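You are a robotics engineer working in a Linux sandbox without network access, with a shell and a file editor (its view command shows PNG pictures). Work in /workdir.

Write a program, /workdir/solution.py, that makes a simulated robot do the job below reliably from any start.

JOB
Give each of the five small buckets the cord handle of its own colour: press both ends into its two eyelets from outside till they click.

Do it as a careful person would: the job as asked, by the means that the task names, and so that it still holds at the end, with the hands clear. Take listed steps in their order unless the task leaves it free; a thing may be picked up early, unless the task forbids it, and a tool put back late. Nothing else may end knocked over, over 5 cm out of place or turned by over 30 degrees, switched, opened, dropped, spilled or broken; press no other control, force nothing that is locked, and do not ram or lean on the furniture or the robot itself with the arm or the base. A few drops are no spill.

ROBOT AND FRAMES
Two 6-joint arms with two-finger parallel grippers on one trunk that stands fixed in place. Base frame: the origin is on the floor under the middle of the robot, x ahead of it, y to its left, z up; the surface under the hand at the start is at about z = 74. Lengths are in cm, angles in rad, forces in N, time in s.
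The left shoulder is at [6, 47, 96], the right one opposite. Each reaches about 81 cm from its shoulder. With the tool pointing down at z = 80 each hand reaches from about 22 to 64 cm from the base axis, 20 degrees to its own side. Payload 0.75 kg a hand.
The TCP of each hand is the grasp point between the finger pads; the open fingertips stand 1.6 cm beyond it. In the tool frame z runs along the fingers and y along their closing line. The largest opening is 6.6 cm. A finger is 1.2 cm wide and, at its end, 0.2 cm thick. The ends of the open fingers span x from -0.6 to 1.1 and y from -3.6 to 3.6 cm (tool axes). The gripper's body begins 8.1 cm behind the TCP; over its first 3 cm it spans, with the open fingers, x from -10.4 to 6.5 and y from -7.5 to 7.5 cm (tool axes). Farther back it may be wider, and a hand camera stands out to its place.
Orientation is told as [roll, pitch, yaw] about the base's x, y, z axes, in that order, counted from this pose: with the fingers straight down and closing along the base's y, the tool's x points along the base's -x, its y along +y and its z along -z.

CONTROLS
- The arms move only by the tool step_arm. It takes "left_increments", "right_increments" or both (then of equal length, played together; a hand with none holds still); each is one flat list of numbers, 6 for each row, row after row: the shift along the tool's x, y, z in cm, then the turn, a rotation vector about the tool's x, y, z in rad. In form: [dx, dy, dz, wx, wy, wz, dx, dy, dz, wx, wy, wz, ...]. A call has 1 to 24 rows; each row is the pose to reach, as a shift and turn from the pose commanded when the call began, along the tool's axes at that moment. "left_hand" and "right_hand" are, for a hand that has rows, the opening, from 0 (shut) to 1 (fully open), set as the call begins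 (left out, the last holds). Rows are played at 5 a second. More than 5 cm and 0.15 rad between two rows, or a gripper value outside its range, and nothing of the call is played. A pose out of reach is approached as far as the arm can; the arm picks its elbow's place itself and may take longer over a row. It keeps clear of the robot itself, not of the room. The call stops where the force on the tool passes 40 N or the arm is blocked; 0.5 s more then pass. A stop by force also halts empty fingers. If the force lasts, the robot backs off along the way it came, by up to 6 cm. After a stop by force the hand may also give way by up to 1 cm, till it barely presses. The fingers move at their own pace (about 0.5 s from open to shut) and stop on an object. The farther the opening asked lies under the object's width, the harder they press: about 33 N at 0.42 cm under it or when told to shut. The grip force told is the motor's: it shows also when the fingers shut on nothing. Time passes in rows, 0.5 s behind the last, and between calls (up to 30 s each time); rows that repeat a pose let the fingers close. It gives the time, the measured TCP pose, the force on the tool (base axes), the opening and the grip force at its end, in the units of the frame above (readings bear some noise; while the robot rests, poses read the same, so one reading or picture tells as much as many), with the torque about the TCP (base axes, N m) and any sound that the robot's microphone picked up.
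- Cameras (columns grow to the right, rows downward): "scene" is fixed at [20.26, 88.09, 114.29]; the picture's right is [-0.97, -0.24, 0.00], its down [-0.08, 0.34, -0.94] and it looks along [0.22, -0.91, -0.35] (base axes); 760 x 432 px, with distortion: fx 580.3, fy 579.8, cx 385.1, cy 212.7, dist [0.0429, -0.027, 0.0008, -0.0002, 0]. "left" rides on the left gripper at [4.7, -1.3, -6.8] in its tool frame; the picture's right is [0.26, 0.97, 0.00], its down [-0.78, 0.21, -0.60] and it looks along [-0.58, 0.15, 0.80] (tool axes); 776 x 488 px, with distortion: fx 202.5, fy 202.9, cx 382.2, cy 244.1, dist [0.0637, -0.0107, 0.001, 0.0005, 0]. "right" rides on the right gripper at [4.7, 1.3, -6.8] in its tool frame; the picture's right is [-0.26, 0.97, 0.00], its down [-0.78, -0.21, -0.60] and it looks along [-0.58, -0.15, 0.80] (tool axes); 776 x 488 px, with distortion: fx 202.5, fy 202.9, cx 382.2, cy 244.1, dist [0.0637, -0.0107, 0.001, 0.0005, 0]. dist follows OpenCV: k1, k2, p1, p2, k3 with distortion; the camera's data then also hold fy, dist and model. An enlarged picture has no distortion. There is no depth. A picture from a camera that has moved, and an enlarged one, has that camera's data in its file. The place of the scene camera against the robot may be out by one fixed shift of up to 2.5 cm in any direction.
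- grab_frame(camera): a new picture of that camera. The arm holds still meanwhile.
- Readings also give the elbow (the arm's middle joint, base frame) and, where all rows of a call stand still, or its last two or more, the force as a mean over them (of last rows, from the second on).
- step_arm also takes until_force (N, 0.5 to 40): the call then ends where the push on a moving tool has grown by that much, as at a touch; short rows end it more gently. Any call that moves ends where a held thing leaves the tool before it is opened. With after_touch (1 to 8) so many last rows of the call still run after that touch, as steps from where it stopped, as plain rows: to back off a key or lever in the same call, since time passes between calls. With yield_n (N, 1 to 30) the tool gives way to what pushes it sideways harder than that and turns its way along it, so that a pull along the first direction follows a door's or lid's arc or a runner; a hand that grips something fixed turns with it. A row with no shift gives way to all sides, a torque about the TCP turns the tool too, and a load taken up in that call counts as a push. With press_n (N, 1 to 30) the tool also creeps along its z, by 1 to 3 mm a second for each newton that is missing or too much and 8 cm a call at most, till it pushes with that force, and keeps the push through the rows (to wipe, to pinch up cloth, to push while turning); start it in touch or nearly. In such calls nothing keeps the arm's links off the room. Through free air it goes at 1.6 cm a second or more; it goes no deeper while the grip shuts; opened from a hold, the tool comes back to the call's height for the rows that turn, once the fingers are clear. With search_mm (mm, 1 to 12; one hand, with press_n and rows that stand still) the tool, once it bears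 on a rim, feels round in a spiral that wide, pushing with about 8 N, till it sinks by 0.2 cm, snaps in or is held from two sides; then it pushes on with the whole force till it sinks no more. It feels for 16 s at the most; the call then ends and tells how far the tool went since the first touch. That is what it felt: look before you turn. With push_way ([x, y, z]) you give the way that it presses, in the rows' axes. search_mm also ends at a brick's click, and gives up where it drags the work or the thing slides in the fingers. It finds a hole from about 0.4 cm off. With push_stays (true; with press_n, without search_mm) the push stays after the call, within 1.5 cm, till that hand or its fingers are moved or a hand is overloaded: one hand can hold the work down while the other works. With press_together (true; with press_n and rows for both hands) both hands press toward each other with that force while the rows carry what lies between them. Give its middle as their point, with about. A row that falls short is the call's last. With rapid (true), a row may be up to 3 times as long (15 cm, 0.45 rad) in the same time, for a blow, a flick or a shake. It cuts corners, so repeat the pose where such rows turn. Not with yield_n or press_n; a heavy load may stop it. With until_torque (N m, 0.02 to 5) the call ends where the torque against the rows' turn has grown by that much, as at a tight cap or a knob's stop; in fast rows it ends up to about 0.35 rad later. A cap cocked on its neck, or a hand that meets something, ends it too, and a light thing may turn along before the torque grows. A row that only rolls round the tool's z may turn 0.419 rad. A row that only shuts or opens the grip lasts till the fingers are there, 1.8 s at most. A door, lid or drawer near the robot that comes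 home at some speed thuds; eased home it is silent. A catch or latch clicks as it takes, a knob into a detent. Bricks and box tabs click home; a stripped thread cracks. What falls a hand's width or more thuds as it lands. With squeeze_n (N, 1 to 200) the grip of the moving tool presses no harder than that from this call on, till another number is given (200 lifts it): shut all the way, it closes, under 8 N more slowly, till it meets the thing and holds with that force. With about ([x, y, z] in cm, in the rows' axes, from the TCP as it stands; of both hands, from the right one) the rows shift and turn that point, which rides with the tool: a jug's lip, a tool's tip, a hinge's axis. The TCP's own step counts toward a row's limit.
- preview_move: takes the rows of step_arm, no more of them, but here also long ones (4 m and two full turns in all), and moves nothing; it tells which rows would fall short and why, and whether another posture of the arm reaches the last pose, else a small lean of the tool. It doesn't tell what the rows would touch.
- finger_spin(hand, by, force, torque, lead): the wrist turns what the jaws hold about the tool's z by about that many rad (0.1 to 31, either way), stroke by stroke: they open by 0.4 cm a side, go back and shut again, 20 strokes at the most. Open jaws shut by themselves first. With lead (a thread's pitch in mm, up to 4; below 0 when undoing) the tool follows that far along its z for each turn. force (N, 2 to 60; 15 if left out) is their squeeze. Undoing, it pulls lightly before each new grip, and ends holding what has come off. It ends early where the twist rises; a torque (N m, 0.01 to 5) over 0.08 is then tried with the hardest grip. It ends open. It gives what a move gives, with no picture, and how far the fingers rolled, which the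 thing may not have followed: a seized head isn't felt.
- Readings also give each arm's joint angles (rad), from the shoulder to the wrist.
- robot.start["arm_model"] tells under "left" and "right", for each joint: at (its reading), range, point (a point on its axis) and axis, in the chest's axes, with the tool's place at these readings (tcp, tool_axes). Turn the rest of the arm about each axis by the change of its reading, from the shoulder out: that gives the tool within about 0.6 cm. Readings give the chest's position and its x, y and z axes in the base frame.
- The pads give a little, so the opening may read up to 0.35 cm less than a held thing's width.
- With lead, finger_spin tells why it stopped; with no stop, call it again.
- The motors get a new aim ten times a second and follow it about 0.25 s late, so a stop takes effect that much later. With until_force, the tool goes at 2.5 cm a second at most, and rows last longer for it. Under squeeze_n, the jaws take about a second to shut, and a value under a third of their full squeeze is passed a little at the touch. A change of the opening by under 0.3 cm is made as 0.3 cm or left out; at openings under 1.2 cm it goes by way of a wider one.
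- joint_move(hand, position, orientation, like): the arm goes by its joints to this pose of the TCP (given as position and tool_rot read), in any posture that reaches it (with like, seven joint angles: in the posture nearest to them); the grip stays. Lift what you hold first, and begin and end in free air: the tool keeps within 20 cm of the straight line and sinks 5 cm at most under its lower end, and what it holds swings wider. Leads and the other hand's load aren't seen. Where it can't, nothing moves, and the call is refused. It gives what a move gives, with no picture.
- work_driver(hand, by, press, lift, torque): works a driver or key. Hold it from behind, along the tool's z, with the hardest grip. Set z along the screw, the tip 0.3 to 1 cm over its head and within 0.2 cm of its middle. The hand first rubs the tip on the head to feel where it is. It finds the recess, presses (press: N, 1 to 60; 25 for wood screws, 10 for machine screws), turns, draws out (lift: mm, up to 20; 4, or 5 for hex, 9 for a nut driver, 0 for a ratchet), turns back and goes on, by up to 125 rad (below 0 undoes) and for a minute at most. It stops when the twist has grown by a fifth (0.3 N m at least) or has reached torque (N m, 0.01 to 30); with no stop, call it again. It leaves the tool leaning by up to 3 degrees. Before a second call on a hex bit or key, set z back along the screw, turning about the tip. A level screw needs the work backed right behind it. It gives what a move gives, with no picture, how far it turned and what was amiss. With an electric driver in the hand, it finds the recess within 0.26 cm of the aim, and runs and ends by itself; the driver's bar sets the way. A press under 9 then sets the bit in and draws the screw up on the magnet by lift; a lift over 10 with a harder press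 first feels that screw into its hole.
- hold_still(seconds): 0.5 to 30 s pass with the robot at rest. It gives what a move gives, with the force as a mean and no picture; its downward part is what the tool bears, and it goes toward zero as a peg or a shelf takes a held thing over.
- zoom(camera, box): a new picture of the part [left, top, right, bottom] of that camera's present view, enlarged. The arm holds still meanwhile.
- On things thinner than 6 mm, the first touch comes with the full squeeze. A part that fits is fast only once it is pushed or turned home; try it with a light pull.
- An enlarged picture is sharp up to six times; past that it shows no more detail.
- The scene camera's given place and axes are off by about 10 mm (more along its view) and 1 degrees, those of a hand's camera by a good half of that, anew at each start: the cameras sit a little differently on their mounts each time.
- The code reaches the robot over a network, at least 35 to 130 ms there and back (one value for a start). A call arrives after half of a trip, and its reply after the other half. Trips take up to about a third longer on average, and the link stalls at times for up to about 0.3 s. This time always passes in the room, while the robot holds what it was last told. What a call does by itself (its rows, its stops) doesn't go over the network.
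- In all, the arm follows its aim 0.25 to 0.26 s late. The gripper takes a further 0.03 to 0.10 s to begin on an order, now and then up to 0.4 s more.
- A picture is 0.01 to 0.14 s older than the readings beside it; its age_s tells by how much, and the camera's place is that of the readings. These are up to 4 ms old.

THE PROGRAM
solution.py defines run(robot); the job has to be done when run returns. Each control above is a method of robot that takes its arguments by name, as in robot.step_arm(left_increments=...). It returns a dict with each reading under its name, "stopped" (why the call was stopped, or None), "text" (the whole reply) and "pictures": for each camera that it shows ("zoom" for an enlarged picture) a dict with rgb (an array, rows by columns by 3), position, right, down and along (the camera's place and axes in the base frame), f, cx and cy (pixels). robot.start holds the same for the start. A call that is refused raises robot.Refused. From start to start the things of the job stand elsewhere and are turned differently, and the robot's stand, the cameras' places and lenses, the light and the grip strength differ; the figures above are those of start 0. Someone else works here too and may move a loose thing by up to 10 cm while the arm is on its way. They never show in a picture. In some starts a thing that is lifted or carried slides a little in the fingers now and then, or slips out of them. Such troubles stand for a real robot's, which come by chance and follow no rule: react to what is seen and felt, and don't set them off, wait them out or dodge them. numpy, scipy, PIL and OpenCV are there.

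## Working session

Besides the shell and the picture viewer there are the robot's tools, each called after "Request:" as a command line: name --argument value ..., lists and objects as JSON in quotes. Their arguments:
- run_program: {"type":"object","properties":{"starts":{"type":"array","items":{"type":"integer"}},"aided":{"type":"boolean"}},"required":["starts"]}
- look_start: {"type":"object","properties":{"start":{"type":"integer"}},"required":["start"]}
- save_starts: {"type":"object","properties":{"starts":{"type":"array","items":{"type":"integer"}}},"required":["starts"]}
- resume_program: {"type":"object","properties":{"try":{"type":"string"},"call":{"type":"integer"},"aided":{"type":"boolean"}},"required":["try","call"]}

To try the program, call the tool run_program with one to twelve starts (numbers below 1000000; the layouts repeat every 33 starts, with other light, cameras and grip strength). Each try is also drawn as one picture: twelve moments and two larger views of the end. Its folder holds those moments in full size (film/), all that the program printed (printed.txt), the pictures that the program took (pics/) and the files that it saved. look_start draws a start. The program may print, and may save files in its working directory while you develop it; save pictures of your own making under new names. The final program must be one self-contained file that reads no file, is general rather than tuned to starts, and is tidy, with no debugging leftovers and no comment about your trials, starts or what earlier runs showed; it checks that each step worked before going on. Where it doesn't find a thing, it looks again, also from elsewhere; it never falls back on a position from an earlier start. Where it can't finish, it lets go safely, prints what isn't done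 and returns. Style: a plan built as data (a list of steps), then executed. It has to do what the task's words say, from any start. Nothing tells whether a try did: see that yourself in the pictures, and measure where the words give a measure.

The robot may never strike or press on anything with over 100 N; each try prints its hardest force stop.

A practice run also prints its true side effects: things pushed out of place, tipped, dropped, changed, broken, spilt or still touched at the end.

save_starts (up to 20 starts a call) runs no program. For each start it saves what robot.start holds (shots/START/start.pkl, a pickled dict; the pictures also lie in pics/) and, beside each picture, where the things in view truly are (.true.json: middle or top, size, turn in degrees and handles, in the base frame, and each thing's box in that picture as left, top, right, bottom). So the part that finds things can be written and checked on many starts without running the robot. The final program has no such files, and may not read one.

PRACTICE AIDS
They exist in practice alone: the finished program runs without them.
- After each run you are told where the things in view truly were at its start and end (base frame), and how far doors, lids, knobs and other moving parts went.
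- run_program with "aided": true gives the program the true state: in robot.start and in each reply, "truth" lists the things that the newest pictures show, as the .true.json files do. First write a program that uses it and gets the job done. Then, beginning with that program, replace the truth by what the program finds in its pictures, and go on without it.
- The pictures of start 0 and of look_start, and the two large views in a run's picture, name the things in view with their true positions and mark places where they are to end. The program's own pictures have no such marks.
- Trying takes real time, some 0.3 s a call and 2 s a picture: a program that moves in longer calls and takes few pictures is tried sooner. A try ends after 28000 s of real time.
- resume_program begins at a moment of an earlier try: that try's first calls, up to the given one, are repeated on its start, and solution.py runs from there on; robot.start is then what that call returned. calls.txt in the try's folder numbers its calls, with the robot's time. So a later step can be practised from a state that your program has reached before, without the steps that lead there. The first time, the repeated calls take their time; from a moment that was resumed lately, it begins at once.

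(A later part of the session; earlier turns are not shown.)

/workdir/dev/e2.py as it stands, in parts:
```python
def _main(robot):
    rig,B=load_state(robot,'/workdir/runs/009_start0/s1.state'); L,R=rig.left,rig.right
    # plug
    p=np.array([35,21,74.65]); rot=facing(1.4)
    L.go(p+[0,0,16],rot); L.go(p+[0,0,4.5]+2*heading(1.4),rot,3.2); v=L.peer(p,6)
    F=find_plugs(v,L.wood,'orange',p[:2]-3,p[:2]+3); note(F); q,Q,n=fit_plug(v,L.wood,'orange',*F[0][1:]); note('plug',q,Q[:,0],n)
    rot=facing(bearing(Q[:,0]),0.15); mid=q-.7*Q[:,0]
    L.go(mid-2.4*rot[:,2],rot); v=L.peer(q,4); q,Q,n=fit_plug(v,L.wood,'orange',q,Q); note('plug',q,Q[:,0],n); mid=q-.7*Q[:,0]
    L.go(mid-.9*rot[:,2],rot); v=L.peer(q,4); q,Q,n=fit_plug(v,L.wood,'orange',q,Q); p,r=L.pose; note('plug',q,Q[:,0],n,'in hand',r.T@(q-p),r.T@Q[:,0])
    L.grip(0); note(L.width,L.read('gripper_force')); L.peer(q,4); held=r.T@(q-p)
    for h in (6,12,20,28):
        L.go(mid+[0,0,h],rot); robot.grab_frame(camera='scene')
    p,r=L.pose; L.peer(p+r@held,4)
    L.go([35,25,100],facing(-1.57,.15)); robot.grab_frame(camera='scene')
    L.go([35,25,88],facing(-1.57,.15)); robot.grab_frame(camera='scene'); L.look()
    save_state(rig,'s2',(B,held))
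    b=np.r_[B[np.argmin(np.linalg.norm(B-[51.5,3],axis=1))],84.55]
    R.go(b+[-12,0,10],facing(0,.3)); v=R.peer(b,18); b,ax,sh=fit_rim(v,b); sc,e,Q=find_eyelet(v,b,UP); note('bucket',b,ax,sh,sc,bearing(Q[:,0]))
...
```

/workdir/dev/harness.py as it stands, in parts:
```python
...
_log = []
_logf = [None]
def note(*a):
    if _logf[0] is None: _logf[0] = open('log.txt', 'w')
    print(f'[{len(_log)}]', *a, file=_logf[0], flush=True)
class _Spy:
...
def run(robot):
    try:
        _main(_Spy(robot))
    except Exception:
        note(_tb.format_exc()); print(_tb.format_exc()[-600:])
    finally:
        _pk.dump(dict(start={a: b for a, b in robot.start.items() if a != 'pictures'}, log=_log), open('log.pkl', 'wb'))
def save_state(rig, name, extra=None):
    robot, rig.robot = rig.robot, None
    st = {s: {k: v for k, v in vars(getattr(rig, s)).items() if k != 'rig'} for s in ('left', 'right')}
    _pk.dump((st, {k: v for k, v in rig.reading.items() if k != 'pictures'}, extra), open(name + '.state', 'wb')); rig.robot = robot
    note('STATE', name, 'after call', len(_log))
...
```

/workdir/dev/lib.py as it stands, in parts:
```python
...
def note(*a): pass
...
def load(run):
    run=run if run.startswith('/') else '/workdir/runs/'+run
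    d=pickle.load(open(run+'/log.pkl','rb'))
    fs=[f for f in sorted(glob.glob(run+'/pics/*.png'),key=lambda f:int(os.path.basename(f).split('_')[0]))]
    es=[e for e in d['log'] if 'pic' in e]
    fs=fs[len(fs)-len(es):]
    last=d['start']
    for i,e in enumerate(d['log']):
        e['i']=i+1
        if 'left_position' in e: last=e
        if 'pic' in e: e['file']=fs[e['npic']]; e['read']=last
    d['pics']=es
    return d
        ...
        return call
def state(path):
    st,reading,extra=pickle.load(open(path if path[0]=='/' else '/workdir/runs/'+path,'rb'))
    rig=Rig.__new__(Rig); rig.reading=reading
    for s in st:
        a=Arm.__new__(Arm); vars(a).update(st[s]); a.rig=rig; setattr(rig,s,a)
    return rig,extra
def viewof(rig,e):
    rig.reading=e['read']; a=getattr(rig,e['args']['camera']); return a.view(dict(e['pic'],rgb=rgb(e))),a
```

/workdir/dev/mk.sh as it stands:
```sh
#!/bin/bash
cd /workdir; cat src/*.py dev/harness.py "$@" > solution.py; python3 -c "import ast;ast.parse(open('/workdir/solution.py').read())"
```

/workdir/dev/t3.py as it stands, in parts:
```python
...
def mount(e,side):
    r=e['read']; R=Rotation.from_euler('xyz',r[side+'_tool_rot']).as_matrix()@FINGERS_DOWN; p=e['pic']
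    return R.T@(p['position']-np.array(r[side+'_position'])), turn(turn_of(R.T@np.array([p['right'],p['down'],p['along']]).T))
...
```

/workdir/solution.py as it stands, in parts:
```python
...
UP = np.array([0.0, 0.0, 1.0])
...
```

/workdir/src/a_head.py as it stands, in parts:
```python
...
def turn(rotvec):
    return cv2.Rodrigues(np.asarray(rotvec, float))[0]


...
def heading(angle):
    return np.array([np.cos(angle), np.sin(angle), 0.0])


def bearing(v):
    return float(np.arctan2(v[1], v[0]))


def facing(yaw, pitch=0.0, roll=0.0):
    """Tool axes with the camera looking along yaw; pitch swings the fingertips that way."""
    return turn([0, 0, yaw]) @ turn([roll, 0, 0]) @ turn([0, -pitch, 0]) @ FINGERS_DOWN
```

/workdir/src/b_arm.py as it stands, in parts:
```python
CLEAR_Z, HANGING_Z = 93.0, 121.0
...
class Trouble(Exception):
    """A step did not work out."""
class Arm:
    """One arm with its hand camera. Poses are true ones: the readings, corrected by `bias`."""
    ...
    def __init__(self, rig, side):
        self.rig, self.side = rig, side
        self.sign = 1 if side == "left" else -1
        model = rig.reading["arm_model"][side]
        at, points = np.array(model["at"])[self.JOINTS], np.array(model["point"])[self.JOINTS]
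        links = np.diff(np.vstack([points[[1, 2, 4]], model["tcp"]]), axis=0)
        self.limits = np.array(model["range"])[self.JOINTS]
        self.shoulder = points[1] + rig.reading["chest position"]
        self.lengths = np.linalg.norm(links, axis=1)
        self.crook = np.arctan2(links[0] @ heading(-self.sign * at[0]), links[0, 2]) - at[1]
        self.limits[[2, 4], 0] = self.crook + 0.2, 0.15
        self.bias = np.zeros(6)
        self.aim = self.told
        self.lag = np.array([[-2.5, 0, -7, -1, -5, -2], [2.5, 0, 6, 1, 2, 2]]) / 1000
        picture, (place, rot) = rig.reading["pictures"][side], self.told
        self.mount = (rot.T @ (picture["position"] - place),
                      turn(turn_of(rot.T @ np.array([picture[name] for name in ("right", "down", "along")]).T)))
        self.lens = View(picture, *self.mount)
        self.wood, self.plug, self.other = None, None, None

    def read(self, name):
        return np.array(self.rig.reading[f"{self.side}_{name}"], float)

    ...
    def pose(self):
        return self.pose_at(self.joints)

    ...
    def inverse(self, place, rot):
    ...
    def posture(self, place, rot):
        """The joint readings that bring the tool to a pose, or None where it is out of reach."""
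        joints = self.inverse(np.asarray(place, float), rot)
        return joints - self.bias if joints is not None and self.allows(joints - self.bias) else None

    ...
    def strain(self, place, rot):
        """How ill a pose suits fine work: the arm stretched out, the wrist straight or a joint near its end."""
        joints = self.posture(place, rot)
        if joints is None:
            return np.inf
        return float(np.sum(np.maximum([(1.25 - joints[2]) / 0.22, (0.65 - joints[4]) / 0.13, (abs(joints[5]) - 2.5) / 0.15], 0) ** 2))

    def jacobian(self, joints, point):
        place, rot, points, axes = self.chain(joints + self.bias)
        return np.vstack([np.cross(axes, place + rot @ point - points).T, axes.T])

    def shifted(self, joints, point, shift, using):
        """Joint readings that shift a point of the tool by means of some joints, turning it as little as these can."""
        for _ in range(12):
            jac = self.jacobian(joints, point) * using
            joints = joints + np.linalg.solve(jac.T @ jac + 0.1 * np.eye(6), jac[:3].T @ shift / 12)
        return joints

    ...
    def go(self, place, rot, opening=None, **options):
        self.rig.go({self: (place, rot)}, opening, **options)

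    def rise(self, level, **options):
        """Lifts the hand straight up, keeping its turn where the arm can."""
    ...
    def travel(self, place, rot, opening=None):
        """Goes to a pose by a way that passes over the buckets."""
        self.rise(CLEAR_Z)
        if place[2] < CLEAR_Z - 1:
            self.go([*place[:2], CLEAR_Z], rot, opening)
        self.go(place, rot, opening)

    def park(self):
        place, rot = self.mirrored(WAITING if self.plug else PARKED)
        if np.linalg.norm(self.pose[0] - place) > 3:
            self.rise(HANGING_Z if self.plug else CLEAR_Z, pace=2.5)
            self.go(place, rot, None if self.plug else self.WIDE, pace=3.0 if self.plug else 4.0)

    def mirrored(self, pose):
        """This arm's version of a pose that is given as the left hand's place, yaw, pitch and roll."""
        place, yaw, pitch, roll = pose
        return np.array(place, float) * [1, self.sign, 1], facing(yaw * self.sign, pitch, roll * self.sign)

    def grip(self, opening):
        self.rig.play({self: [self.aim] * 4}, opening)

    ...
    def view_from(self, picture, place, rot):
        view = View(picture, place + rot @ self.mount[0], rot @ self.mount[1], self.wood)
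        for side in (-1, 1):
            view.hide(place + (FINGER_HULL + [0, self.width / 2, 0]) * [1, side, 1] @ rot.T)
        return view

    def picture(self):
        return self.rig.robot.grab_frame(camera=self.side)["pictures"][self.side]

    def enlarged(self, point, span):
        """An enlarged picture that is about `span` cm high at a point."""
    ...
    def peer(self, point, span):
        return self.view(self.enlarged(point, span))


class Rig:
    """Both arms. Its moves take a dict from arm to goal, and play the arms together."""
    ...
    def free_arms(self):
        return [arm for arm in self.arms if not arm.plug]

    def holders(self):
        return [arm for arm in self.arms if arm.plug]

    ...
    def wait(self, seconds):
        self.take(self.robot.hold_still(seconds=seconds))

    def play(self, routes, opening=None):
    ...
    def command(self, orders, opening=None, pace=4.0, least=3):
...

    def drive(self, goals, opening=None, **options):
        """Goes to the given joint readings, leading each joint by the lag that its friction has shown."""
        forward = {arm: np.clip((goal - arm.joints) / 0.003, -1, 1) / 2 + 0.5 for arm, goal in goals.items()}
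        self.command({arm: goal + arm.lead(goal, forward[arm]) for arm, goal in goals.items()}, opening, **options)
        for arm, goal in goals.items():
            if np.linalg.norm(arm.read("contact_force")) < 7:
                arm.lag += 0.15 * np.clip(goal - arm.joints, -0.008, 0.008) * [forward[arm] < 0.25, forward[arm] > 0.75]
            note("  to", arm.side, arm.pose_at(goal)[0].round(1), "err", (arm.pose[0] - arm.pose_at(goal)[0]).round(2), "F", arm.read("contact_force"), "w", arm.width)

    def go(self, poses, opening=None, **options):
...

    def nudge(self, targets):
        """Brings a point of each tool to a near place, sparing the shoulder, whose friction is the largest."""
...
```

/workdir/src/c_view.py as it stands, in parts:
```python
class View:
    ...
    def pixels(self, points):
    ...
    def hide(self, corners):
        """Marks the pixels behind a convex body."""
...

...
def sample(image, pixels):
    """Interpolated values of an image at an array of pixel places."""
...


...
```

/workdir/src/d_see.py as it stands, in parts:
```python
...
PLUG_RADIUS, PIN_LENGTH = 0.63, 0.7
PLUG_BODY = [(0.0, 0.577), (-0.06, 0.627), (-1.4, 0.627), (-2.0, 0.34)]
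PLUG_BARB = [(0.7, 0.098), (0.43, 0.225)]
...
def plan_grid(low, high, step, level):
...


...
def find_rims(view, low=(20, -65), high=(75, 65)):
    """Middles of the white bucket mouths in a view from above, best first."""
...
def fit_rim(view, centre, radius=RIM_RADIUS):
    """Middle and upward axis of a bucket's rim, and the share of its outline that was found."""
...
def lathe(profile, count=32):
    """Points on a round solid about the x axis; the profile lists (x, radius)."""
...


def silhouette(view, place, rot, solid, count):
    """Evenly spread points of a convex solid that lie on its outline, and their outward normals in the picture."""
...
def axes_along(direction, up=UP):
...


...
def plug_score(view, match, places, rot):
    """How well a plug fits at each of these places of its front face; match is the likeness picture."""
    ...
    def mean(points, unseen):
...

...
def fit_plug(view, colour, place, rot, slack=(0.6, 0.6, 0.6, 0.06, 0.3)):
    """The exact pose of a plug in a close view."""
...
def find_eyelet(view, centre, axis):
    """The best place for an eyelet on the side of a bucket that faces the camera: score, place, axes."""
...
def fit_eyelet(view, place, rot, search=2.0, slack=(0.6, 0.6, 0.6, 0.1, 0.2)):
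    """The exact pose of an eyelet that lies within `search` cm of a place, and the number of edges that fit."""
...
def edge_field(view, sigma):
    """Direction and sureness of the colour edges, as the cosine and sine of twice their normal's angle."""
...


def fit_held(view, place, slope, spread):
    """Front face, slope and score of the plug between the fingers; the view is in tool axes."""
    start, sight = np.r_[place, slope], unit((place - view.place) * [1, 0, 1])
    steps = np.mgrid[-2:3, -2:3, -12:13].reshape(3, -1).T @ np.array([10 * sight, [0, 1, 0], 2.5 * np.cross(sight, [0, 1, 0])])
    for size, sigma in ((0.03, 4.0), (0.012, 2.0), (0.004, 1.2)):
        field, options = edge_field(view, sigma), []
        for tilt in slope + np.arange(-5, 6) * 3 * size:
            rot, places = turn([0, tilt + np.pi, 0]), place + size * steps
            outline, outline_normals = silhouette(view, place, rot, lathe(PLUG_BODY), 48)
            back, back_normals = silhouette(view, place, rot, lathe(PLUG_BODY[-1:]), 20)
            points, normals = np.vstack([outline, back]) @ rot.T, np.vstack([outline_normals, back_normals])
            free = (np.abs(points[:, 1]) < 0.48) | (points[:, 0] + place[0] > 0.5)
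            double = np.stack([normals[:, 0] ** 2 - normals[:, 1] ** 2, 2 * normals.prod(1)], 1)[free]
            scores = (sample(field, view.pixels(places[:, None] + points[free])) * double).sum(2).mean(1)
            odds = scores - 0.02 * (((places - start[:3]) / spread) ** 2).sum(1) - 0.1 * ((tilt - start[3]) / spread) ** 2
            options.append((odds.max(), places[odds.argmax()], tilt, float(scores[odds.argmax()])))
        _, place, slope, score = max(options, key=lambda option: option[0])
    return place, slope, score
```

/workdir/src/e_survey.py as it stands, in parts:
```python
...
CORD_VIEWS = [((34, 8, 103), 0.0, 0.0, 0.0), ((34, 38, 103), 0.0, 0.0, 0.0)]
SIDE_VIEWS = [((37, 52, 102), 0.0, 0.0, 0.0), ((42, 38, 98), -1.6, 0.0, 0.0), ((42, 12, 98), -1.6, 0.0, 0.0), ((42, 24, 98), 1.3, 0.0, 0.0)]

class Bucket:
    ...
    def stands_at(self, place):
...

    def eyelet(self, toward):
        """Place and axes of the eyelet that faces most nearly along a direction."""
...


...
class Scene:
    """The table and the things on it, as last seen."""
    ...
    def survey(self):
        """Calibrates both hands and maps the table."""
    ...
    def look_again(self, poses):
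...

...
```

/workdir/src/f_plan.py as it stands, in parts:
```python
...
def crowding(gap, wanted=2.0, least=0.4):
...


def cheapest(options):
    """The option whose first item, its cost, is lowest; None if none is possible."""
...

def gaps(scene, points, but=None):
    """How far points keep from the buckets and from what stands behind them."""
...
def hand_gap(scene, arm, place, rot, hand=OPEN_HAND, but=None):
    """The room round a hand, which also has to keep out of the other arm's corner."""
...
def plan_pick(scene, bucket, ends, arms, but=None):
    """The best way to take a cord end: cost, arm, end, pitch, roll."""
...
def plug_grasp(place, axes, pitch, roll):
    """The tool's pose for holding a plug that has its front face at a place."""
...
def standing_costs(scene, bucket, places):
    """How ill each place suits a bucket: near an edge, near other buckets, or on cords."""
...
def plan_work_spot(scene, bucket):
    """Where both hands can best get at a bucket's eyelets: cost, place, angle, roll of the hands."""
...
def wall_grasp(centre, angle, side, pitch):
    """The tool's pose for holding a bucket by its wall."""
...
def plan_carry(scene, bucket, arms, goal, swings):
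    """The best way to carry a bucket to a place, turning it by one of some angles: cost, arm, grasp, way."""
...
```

```bash
cd /workdir && python3 - <<'E'
s=open('src/d_see.py').read()
a=s.index("def fit_held(")
s=s[:a]+'''def fit_held(views, place, rot, slack):
    """Pose and score of the plug between the fingers, by an evolving crowd of guesses; the views are in tool axes."""
    random = np.random.default_rng(0)
    slack = np.array(slack)

    def outline(guess):
        at, axes = place + guess[:3], rot @ turn([0, *guess[3:]])
        parts = [silhouette(views[-1], at, axes, lathe(profile), count) for profile, count in ((PLUG_BODY, 44), (PLUG_BODY[-1:], 18), (PLUG_BARB, 14))]
        edge, barb = (views[-1].pixels(at + parts[k][0] @ axes.T) for k in (0, 2))
        shown = ((barb[:, None] - edge) * parts[0][1]).sum(2).max(1) > 2
        points, normals = (np.vstack([body, back, pin[shown]]) for body, back, pin in zip(*parts))
        free = (np.abs(points[:, 1]) < 0.5) | ((at + points @ axes.T)[:, 0] > 0.5)
        return points[free], np.stack([normals[:, 0] ** 2 - normals[:, 1] ** 2, 2 * normals.prod(1)], 1)[free]

    def score(guesses, fields, points, doubled):
        axes = rot @ Rotation.from_rotvec(guesses[:, 2:] * [0, 1, 1]).as_matrix()
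        moved = place + guesses[:, None, :3] + points @ axes.transpose(0, 2, 1)
        fits = [(sample(field, view.pixels(moved)) * doubled).sum((1, 2)) for view, field in zip(views, fields)]
        return np.mean(fits, 0) / len(points) - 0.012 * ((guesses / slack) ** 2).sum(1)

    crowd = np.vstack([np.zeros(5), random.normal(size=(4000, 5)) * slack * 1.3])
    for sigma, count in ((4.0, 300), (2.2, 200), (1.3, 60)):
        model = [edge_field(view, sigma) for view in views], *outline(crowd[0])
        scores = score(crowd, *model)
        crowd, scores = crowd[np.argsort(-scores)[:count]], -np.sort(-scores)[:count]
        for _ in range(20):
            steps = (random.permutation(crowd) - random.permutation(crowd)) * random.random((count, 1)) ** 2
            trials = crowd + steps + random.normal(size=crowd.shape) * 0.002 * sigma
            results = score(trials, *model)
            crowd, scores = np.where((results > scores)[:, None], trials, crowd), np.maximum(results, scores)
        crowd = crowd[np.argsort(-scores)]
    return place + crowd[0, :3], rot @ turn([0, *crowd[0, 3:]]), float(scores.max())
'''
open('src/d_see.py','w').write(s)
E
cat > src/g_job.py <<'E'


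HANGING = (35, 17, 128), np.pi / 2, -0.2, -0.8
TAKING = (35, -14, 97), np.pi - 1.65, SLOPE - np.pi / 2, 0.0
ABREAST = (33, 8.5, 106), 0.0, 0.3, -0.3
ABREAST_HIGH = (33, 8.5, 120), 0.0, 0.3, -0.5


class Plug:
    """A cord end between the fingers, in tool axes."""

    def __init__(self, place, rot):
        self.place, self.rot = place * [1, 0, 1], axes_along(rot[:, 0] * [1, 0, 1], -UP)
        self.seated = False

    @property
    def tip(self):
        return self.place + PIN_LENGTH * self.rot[:, 0]

    @property
    def slope(self):
        return float(np.arcsin(self.rot[2, 0]))

    @property
    def fault(self):
        """Over 1 if the plug sits too ill in the fingers to be pressed home."""
        x, _, z = self.place - self.rot[:, 0]
        return max(abs(x + 0.1) / 0.42, (z - 1.0) / 0.45, (1.0 - z) / 0.9, abs(self.slope - SLOPE) / 0.25)


def locate_plug(arm, colour, place, axes, search, slack):
    """The pose of a loose plug that lies within `search` cm of a place."""
    view = arm.peer(place - axes[:, 0], 3.0 + 2.2 * search)
    match, sight = view.match(colour), axes_along(place - view.place, view.axes[:, 1])
    span = np.arange(-search, search + 0.01, 0.12)
    places = place + np.stack(np.meshgrid(np.array([-0.7, 0, 0.7]) * search, span, span), -1).reshape(-1, 3) @ sight.T
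    scores = plug_score(view, match, places, axes)
    place, axes, edges = fit_plug(view, colour, places[scores.argmax()], axes, slack)
    note("plug", round(scores.max(), 2), edges, place, axes[:, 0], "in hand", (place - arm.pose[0]) @ arm.pose[1], axes[:, 0] @ arm.pose[1])
    if scores.max() < 0.4 or edges < 12:
        raise Trouble(f"the {colour} cord's end is not where it was")
    return place, axes


def measure_plug(arm, slack):
    view = arm.view_from(arm.enlarged(arm.at(arm.plug.place + [0.4, 0, 0]), 4.2), np.zeros(3), np.eye(3))
    arm.plug.place, arm.plug.rot, score = fit_held([view], arm.plug.place, arm.plug.rot, (slack, 0.04, slack, 0.5 * slack, 0.04))
    note("held", arm.side, arm.plug.place, arm.plug.rot[:, 0], round(score, 2), "fault", round(arm.plug.fault, 2))


def shut_on_plug(arm, place, axes):
    at, rot = arm.pose
    arm.grip(0)
    note("shut", arm.width, arm.read("gripper_force"))
    if 0.9 < arm.width < 1.35:
        arm.plug = Plug((place - at) @ rot, rot.T @ axes)
        measure_plug(arm, 0.15)
    if not arm.plug or arm.plug.fault > 1.3:
        let_go(arm)
        raise Trouble("the fingers did not get the plug properly")


def let_go(arm):
    arm.plug = None
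    arm.grip(PLUG_OPENING)


def check_grips(rig):
    for arm in rig.holders():
        if arm.width < 0.75:
            raise Trouble(f"the plug has left the {arm.side} hand")


def pick_cord(scene, bucket):
    rig = scene.rig
    if bucket.seated or rig.holders():
        return
    plan = plan_pick(scene, bucket, bucket.ends, rig.arms)
    note("pick plan", plan and (round(plan[0], 1), plan[1].side, plan[2][0], plan[3:]))
    if not plan:
        raise Trouble(f"no end of the {bucket.colour} cord can be taken")
    _, arm, (place, axes), pitch, roll = plan
    arm.other.park()
    at, rot = plug_grasp(place, axes, pitch, roll)
    arm.travel([*at[:2], CLEAR_Z], rot, PLUG_OPENING)
    for height, search in ((5.0, 2.2), (1.8, 0.8), (-0.25, 0.8)):
        at, rot = plug_grasp(place, axes, pitch, roll)
        arm.go(at - min(height, 1.8) * rot[:, 2] + max(height - 1.8, 0) * UP, rot, pace=2.5)
        place, axes = locate_plug(arm, bucket.colour, place, axes, search, (0.6, 0.6, 0.6, 0.08, 0.3))
    for _ in range(2):
        if (np.abs((place - arm.at(GRASP)) @ arm.pose[1]) < [0.2, 0.5, 0.25]).all():
            break
        rig.nudge({arm: (GRASP, place - 0.15 * UP)})
        place, axes = locate_plug(arm, bucket.colour, place, axes, 0.6, (0.4, 0.4, 0.4, 0.08, 0.2))
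    shut_on_plug(arm, place, axes)
    arm.rise(CLEAR_Z, pace=1.5)
    check_grips(rig)
    bucket.ends, bucket.cord = [], np.zeros((0, 3))
    arm.park()
    check_grips(rig)


def sight_bucket(scene, bucket, arm):
    """Takes a close look at a bucket for its place and, while its eyelets are empty, for its turn."""
    options = []
    for angle, pitch in product(np.arange(16) * np.pi / 8, (0.15, 0.4)):
        rot = facing(angle + np.pi, pitch)
        place = bucket.place + 10 * heading(angle) + 11 * UP - rot @ (arm.mount[0] * [0, -1, 0])
        options.append((0.3 * arm.strain(place, rot) + crowding(hand_gap(scene, arm, place, rot), 6, 3), angle, place, rot))
    looked = []
    for _ in range(3):
        choice = cheapest((cost + 4 * np.sin(angle - bucket.angle) ** 2 + sum(12 * np.cos(angle - old) ** 4 for old in looked), angle, *pose)
                          for cost, angle, *pose in options)
        if not choice:
            break
        looked.append(choice[1])
        arm.travel(*choice[2:], Arm.WIDE)
        view = arm.peer(bucket.place, 20)
        rims = [fit_rim(view, *rim) for rim in find_rims(view, bucket.place[:2] - 2, bucket.place[:2] + 2)]
        if not rims or rims[0][2] < 0.5 or np.linalg.norm(rims[0][0] - bucket.place) > 3.5:
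            break
        centre, axis, _ = rims[0]
        score, _, axes = find_eyelet(view, centre, axis)
        note("sight", bucket.colour, centre, axis, round(rims[0][2], 2), "eye", round(score, 2), axes is not None and round(bearing(axes[:, 0]), 2))
        bucket.stands_at(centre)
        if bucket.seated:
            return
        if score > 0.6:
            bucket.angle = bearing(axes[:, 0])
            return
    raise Trouble(f"the {bucket.colour} bucket is not where it was")


def carry(scene, bucket, arm, grasp, way):
    """Takes a bucket by its wall and carries it just above the table."""
    offset, side, pitch = grasp
    place, rot = wall_grasp(bucket.place, bucket.angle + offset, side, pitch)
    arm.travel(place - 4 * rot[:, 2], rot, WALL_OPENING)
    centre, _, share = fit_rim(arm.view(arm.picture()), bucket.place)
    note("rim", centre - bucket.place, round(share, 2))
    if share < 0.3 or np.linalg.norm(centre - bucket.place) > 1.8:
        raise Trouble(f"the {bucket.colour} bucket is not where it was")
    arm.go(*wall_grasp(centre, bucket.angle + offset, side, pitch), pace=1.0)
    arm.grip(0)
    note("shut", arm.width)
    if not 0.04 < arm.width < 0.45:
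        raise Trouble(f"the fingers did not get the {bucket.colour} bucket's wall")
    (place, rot), angle = arm.pose, bucket.angle
    arm.load = bucket, (centre - place) @ rot
    arm.go(place + 3 * UP, rot, pace=1.0)
    for (goal, swing), height in zip(way + way[-1:], (3.0, 3.0, 0.1)):
        spin = turn(swing * UP)
        arm.go(np.r_[goal[:2], centre[2] + height] + spin @ (place - centre), spin @ rot, pace=0.6 + 0.4 * height)
    arm.load = None
    bucket.stands_at(way[-1][0])
    bucket.angle = angle + way[-1][1]
    arm.grip(WALL_OPENING)
    arm.go(arm.at([0, 0, -4]), arm.pose[1], pace=1.5)


def carriers(scene, bucket):
    """The free arms, first the one that stands nearer to a bucket."""
    return sorted(scene.rig.free_arms(), key=lambda arm: -arm.sign * bucket.place[1])


def bring_bucket(scene, bucket):
    rig = scene.rig
    if bucket.seated or bucket.work_roll:
        return
    if len(rig.holders()) == 2 or np.linalg.norm((bucket.place - carriers(scene, bucket)[0].shoulder)[:2]) > 71:
        take_other_end(scene, bucket)
        drop_end(rig.left if bucket.place[1] > 0 else rig.right)
    arm = carriers(scene, bucket)[0]
    arm.other.park()
    scene.look_again(MIDDLE_VIEWS)
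    sight_bucket(scene, bucket, arm)
    bucket.home = bucket.home or (bucket.place, bucket.angle)
    spot = plan_work_spot(scene, bucket)
    note("spot", spot)
    if not spot:
        raise Trouble(f"there is no room to work on the {bucket.colour} bucket")
    _, goal, angle, roll = spot
    swing = (angle - bucket.angle) % np.pi
    plan = plan_carry(scene, bucket, [arm], goal, {swing: 0.5 * swing, swing - np.pi: 0.5 * (np.pi - swing)})
    note("carry plan", plan and (plan[0], plan[2:]))
    if not plan:
        raise Trouble(f"the {bucket.colour} bucket cannot be brought")
    carry(scene, bucket, *plan[1:])
    sight_bucket(scene, bucket, arm)
    if np.linalg.norm(bucket.place - goal) > 2 or abs(np.sin(bucket.angle - angle)) > 0.25:
        raise Trouble(f"the {bucket.colour} bucket does not stand as it should")
    bucket.work_roll = roll


def drop_end(arm):
    """Lets one hand's end of the cord swing down, high above the table."""
    arm.rig.go({each: each.mirrored(ABREAST_HIGH) for each in arm.rig.arms}, pace=2.5)
    let_go(arm)
    arm.rig.wait(1.5)


def take_other_end(scene, bucket):
    rig = scene.rig
    if bucket.seated == 2 or not rig.free_arms():
        return
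    arm = rig.free_arms()[0]
    place, rot = arm.mirrored(TAKING)
    arm.rise(place[2] + 1)
    rig.go({arm: (place - 10 * rot[:, 2], rot), arm.other: arm.other.mirrored(HANGING)}, pace=3.0)
    arm.grip(Arm.WIDE)
    rig.wait(2.5)
    check_grips(rig)
    place, axes = locate_plug(arm, bucket.colour, place - UP, axes_along(-UP, rot[:, 2]), 4.5, (1.0, 1.0, 1.0, 0.15, 0.15))
    for back, search in ((3.5, 1.5), (0.0, 0.8)):
        rot = axes_along(-axes[:, 0], rot[:, 2]) @ turn([0, -SLOPE, 0])
        arm.go(place - rot @ (GRASP + [0, 0, back - 0.1]), rot, 3.4, least=5)
        place, axes = locate_plug(arm, bucket.colour, place, axes, search, (0.6, 0.6, 0.6, 0.08, 0.08))
    for _ in range(3):
        if (np.abs((place - arm.at(GRASP - [0, 0, 0.1])) @ arm.pose[1]) < [0.16, 0.4, 0.25]).all():
            break
        rig.nudge({arm: (GRASP - [0, 0, 0.1], place)})
        place, axes = locate_plug(arm, bucket.colour, place, axes, 0.6, (0.4, 0.4, 0.4, 0.05, 0.05))
    shut_on_plug(arm, place, axes)
    rig.go({each: each.mirrored(ABREAST) for each in rig.arms}, pace=2.5)
    check_grips(rig)


def sight_eyelet(arm, place, axes, search):
    """The pose of the eyelet before a held plug."""
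    view = arm.peer(place + (arm.at(arm.plug.place) - place) * (0.5 if search < 1.5 else 0), 3.0 + 1.6 * search)
    at, rot = arm.pose
    view.hide(at + (arm.plug.place + 1.06 * lathe(PLUG_BODY + PLUG_BARB, 12) @ arm.plug.rot.T) @ rot.T)
    place, axes, edges = fit_eyelet(view, place, axes, search, (0.4 * search, 0.4 * search, 0.4 * search, 0.03, 0.04))
    note("eyelet", arm.side, place, axes[:, 0], edges, "rel", (place - arm.at(arm.plug.tip)) @ axes, "F", arm.read("contact_force"))
    if edges < 12:
        raise Trouble(f"the {arm.side} hand does not see its eyelet")
    return place, axes


def line_up(arm, place, axes, roll, gap):
    """Joint readings with the pin before an eyelet, from which it goes in straight while the shoulder rests."""
    pin = arm.plug.rot[:, 0]
    rot = facing(bearing(-axes[:, 0]) - pin[1], np.clip(arm.plug.slope, 0.05, 0.45), roll)
    joints = arm.posture(place - 0.3 * axes[:, 0] - rot @ arm.plug.tip, rot)
    if joints is None:
        raise Trouble(f"the {arm.side} hand cannot reach its eyelet")
    return arm.shifted(joints, arm.plug.tip, (gap + 0.3) * axes[:, 0], Arm.WITHOUT_SHOULDER)


def press_ends_in(scene, bucket):
    rig = scene.rig
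    if bucket.seated == 2:
        return
    for arm in rig.arms:
        measure_plug(arm, 0.15)
    eyes = {arm: bucket.eyelet([0, arm.sign, 0]) for arm in rig.arms}
    toward_robot = np.cross(UP, eyes[rig.left][1][:, 0])
    for back, height in ((5.0, 15.0), (6.5, 2.0)):
        rots = {arm: facing(bearing(-eyes[arm][1][:, 0]), SLOPE + 0.01 * height, bucket.work_roll) for arm in rig.arms}
        rig.go({arm: (place + 1.1 * axes[:, 0] + back * toward_robot + height * UP - rots[arm] @ arm.plug.tip, rots[arm])
                for arm, (place, axes) in eyes.items()}, pace=2.5)
    check_grips(rig)
    checkpoint(scene, "ready")
    for arm in rig.arms:
        measure_plug(arm, 0.15)
    eyes = {arm: sight_eyelet(arm, *eyes[arm], 2.0) for arm in rig.arms}
    for _ in range(2):
        rig.drive({arm: line_up(arm, *eyes[arm], bucket.work_roll, 1.2) for arm in rig.arms}, pace=1.0, least=5)
        eyes = {arm: sight_eyelet(arm, *eyes[arm], 1.0) for arm in rig.arms}
        if all(np.linalg.norm(place + 1.2 * axes[:, 0] - arm.at(arm.plug.tip)) < 0.7 for arm, (place, axes) in eyes.items()):
            break
    for gap in (0.7, 0.35, 0.35, 0.35):
        targets = {arm: (arm.plug.tip, place + gap * axes[:, 0]) for arm, (place, axes) in eyes.items()}
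        targets = {arm: target for arm, target in targets.items() if np.linalg.norm(target[1] - arm.at(target[0])) > 0.13}
        if targets:
            rig.nudge(targets)
            eyes.update({arm: sight_eyelet(arm, *eyes[arm], 0.4) for arm in targets})
    rig.nudge({arm: (arm.plug.tip, place - 0.35 * axes[:, 0]) for arm, (place, axes) in eyes.items()})
    for arm in rig.arms: arm.enlarged(arm.at(arm.plug.place), 4.2)
    base = {arm: arm.inverse(*arm.aim) for arm in rig.arms}
    lean = {arm: arm.GIVE * (arm.jacobian(arm.joints, arm.plug.tip)[:3].T @ (0.03 * UP - eyes[arm][1][:, 0])) for arm in rig.arms}
    rig.heard = ""
    for force in (8, 14, 18, 21, 24, 27, 30):
        rig.command({arm: base[arm] + force * lean[arm] for arm in rig.arms})
        note("squeeze", force, [(((arm.at(arm.plug.tip) - eyes[arm][0]) @ eyes[arm][1]).round(2), arm.read("contact_force")) for arm in rig.arms])
        if force == 8:
            for arm in rig.arms: arm.enlarged(arm.at(arm.plug.place), 4.2)
        if rig.heard.count("snap") > 1:
            break
    rig.command({arm: base[arm] + 3 * lean[arm] for arm in rig.arms}, least=5)
    for arm in rig.arms:
        measure_plug(arm, 0.2)
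    rig.nudge({arm: (arm.plug.tip, place - 0.05 * axes[:, 0]) for arm, (place, axes) in eyes.items()})
    for arm in rig.arms: arm.enlarged(arm.at(arm.plug.place), 4.2)
    note("RESULT", bucket.colour, rig.heard.split())
    bucket.seated = 2


def release_ends(scene, bucket):
    rig = scene.rig
    arms = rig.holders()
    for arm in arms:
        arm.plug = None
    if arms:
        rig.play({arm: [arm.aim] * 4 for arm in arms}, PLUG_OPENING)
        rig.go({arm: (arm.at([1.0, 0, -5]), arm.pose[1]) for arm in arms}, pace=1.5)
        rig.go({arm: (arm.at([6.0, 0, -7]), arm.pose[1]) for arm in arms})


def put_back(scene, bucket):
    home, angle = bucket.home
    if np.linalg.norm(bucket.place - home) < 3:
        return
    scene.look_again(CORD_VIEWS)
    places = home + plan_grid((-14, -12), (1, 12.1), 1.0, 0).reshape(-1, 3)
    costs = standing_costs(scene, bucket, places) + np.linalg.norm(places - home, axis=1)
    for side in (-9, 9):
        costs += 2 * np.maximum(2.5 - gaps(scene, places + side * heading(angle) - 3 * UP, bucket), 0) ** 2
    swing = (angle - bucket.angle) % np.pi
    swings = {swing + half + extra: 8 * abs(extra) for half in (0, -np.pi) for extra in (0, -0.4, 0.4)}
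    plan = plan_carry(scene, bucket, scene.rig.arms, places[costs.argmin()], swings)
    note("back plan", places[costs.argmin()] - home, plan and (plan[0], plan[1].side, plan[2:]))
    if not plan:
        raise Trouble(f"the {bucket.colour} bucket cannot be put back")
    plan[1].other.park()
    sight_bucket(scene, bucket, plan[1])
    carry(scene, bucket, *plan[1:])
    sight_bucket(scene, bucket, plan[1])


STEPS = [pick_cord, bring_bucket, take_other_end, press_ends_in, release_ends, put_back]
E
sed -i 's/self.wood, self.plug, self.other = None, None, None/self.wood, self.plug, self.load, self.other = None, None, None, None/' src/b_arm.py
sed -i 's/^SIDE_VIEWS/MIDDLE_VIEWS = [((34, 6, 103), -0.4, 0.0, 0.0)]\nSIDE_VIEWS/' src/e_survey.py
python3 - <<'E'
s=open('/workdir/dev/harness.py').read()
a=s.index("def save_state")
s=s[:a]+'''class _P(_pk.Pickler):
    def persistent_id(s, o):
        if isinstance(o, _Spy): return 'robot'
        if isinstance(o, type) and globals().get(o.__name__) is o and o.__module__ == Rig.__module__: return o.__name__
def checkpoint(scene, name):
    rig = scene.rig; rig.reading = {k: v for k, v in rig.reading.items() if k != 'pictures'}
    for a in rig.arms: a.lens.rgb = a.lens.hidden = None
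    _P(open(f'{len(_log) + _base[0]}_{name}.state', 'wb')).dump(scene); note('STATE', name, 'cpu', round(_tm.process_time()), 't', rig.reading['time_s'])
def load_state(robot, path):
    class U(_pk.Unpickler):
        def persistent_load(s, i): return robot if i == 'robot' else globals()[i]
    _base[0] = int(_os.path.basename(path).split('_')[0])
    return U(open(path, 'rb')).load()
'''
s=s.replace("_logf = [None]","_logf = [None]; _base = [0]").replace("print(f'[{len(_log)}]', *a, file=_logf[0], flush=True)","print(f'[{len(_log) + _base[0]}]', ' '.join(map(str, a)).replace('array', '').replace('np.float64', ''), file=_logf[0], flush=True)").replace("log=_log)","log=_log, base=_base[0])")
open('/workdir/dev/harness.py','w').write(s)
s=open('/workdir/dev/lib.py').read()
a=s.index("def state(path)"); b=s.index("def viewof")
s=s[:a]+'''def state(path):
    class U(pickle.Unpickler):
        def persistent_load(s,i): return None if i=='robot' else globals()[i]
    return U(open(sorted(glob.glob(path if path[0]=='/' else '/workdir/runs/'+path),key=lambda f:int(os.path.basename(f).split('_')[0]))[0],'rb')).load()
def checkpoint(*a): pass
'''+s[b:]
s=s.replace("e['i']=i+1","e['i']=i+1+d.get('base',0)")
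open('/workdir/dev/lib.py','w').write(s)
E
cat > dev/e9.py <<'E'
def _main(robot):
    cv2.setNumThreads(1)
    scene=Scene(Rig(robot)); scene.survey(); note(scene.near,scene.sides,scene.far[1][::12],[(b.colour,b.place,[e[0] for e in b.ends]) for b in scene.buckets],scene.rig.left.bias,scene.rig.right.bias)
    order=sorted(scene.buckets,key=lambda b:(plan_pick(scene,b,b.ends,scene.rig.arms) or (99,))[0]+.2*min(abs(e[0][1]) for e in b.ends))
    for b in order:
        for step in STEPS:
            checkpoint(scene,b.colour+'_'+step.__name__); step(scene,b)
E
dev/mk.sh dev/e9.py; grep -n "def map_cords" -A16 src/e_survey.py | head -3
```

```text
142:    def map_cords(self, views):
143-        low, high = (self.near - 1, self.sides[0] + 1), (max(bucket.place[0] for bucket in self.standing()) + 4, self.sides[1] - 1)
144-        grid = plan_grid(low, high, 0.2, TABLE_Z + 0.3)
```

```bash
cd /workdir && ls && wc -l src/*.py dev/*.py solution.py && cat dev/mk.sh && cat dev/harness.py dev/e9.py
```

```text
dev
pics
runs
shots
solution.py
src
start0
    44 src/a_head.py
   265 src/b_arm.py
    79 src/c_view.py
   346 src/d_see.py
   157 src/e_survey.py
   144 src/f_plan.py
   331 src/g_job.py
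    32 dev/base.py
     5 dev/crop.py
    24 dev/e1.py
    30 dev/e2.py
    15 dev/e3.py
    20 dev/e4.py
    20 dev/e5.py
     2 dev/e6.py
    15 dev/e7.py
    33 dev/e8.py
     7 dev/e9.py
    44 dev/harness.py
     9 dev/jl.py
    76 dev/lib.py
    10 dev/mont.py
     7 dev/show.py
    16 dev/t1.py
    22 dev/t10.py
    18 dev/t11.py
    11 dev/t12.py
     8 dev/t13.py
    28 dev/t14.py
    11 dev/t15.py
    10 dev/t16.py
    25 dev/t17.py
    10 dev/t18.py
     4 dev/t2.py
    43 dev/t3.py
    16 dev/t4.py
    37 dev/t5.py
    21 dev/t6.py
    54 dev/t7.py
     5 dev/t8.py
    53 dev/t9.py
    10 dev/tile.py
  1417 solution.py
  3534 total
#!/bin/bash
cd /workdir; cat src/*.py dev/harness.py "$@" > solution.py; python3 -c "import ast;ast.parse(open('/workdir/solution.py').read())"

# ---- development harness (not part of the final program) ----
import pickle as _pk, os as _os, traceback as _tb, time as _tm
np.set_printoptions(suppress=True, linewidth=200, precision=3)
_log = []
_logf = [None]; _base = [0]
def note(*a):
    if _logf[0] is None: _logf[0] = open('log.txt', 'w')
    print(f'[{len(_log) + _base[0]}]', ' '.join(map(str, a)).replace('array', '').replace('np.float64', ''), file=_logf[0], flush=True)
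class _Spy:
    def __init__(s, robot):
        s._r = robot; s.start = robot.start; s.Refused = robot.Refused
    def __getattr__(s, name):
        f = getattr(s._r, name)
        def call(**k):
            r = f(**k)
            e = {a: b for a, b in r.items() if a != 'pictures'}
            e['call'] = name; e['args'] = k
            for c, p in r.get('pictures', {}).items():
                e['pic'] = {a: b for a, b in p.items() if a != 'rgb'}
                e['npic'] = sum('pic' in x for x in _log)
            _log.append(e)
            return r
        return call
def run(robot):
    try:
        _main(_Spy(robot))
    except Exception:
        note(_tb.format_exc()); print(_tb.format_exc()[-600:])
    finally:
        _pk.dump(dict(start={a: b for a, b in robot.start.items() if a != 'pictures'}, log=_log, base=_base[0]), open('log.pkl', 'wb'))
class _P(_pk.Pickler):
    def persistent_id(s, o):
        if isinstance(o, _Spy): return 'robot'
        if isinstance(o, type) and globals().get(o.__name__) is o and o.__module__ == Rig.__module__: return o.__name__
def checkpoint(scene, name):
    rig = scene.rig; rig.reading = {k: v for k, v in rig.reading.items() if k != 'pictures'}
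    for a in rig.arms: a.lens.rgb = a.lens.hidden = None
    _P(open(f'{len(_log) + _base[0]}_{name}.state', 'wb')).dump(scene); note('STATE', name, 'cpu', round(_tm.process_time()), 't', rig.reading['time_s'])
def load_state(robot, path):
    class U(_pk.Unpickler):
        def persistent_load(s, i): return robot if i == 'robot' else globals()[i]
    _base[0] = int(_os.path.basename(path).split('_')[0])
    return U(open(path, 'rb')).load()
def _main(robot):
    cv2.setNumThreads(1)
    scene=Scene(Rig(robot)); scene.survey(); note(scene.near,scene.sides,scene.far[1][::12],[(b.colour,b.place,[e[0] for e in b.ends]) for b in scene.buckets],scene.rig.left.bias,scene.rig.right.bias)
    order=sorted(scene.buckets,key=lambda b:(plan_pick(scene,b,b.ends,scene.rig.arms) or (99,))[0]+.2*min(abs(e[0][1]) for e in b.ends))
    for b in order:
        for step in STEPS:
            checkpoint(scene,b.colour+'_'+step.__name__); step(scene,b)
```

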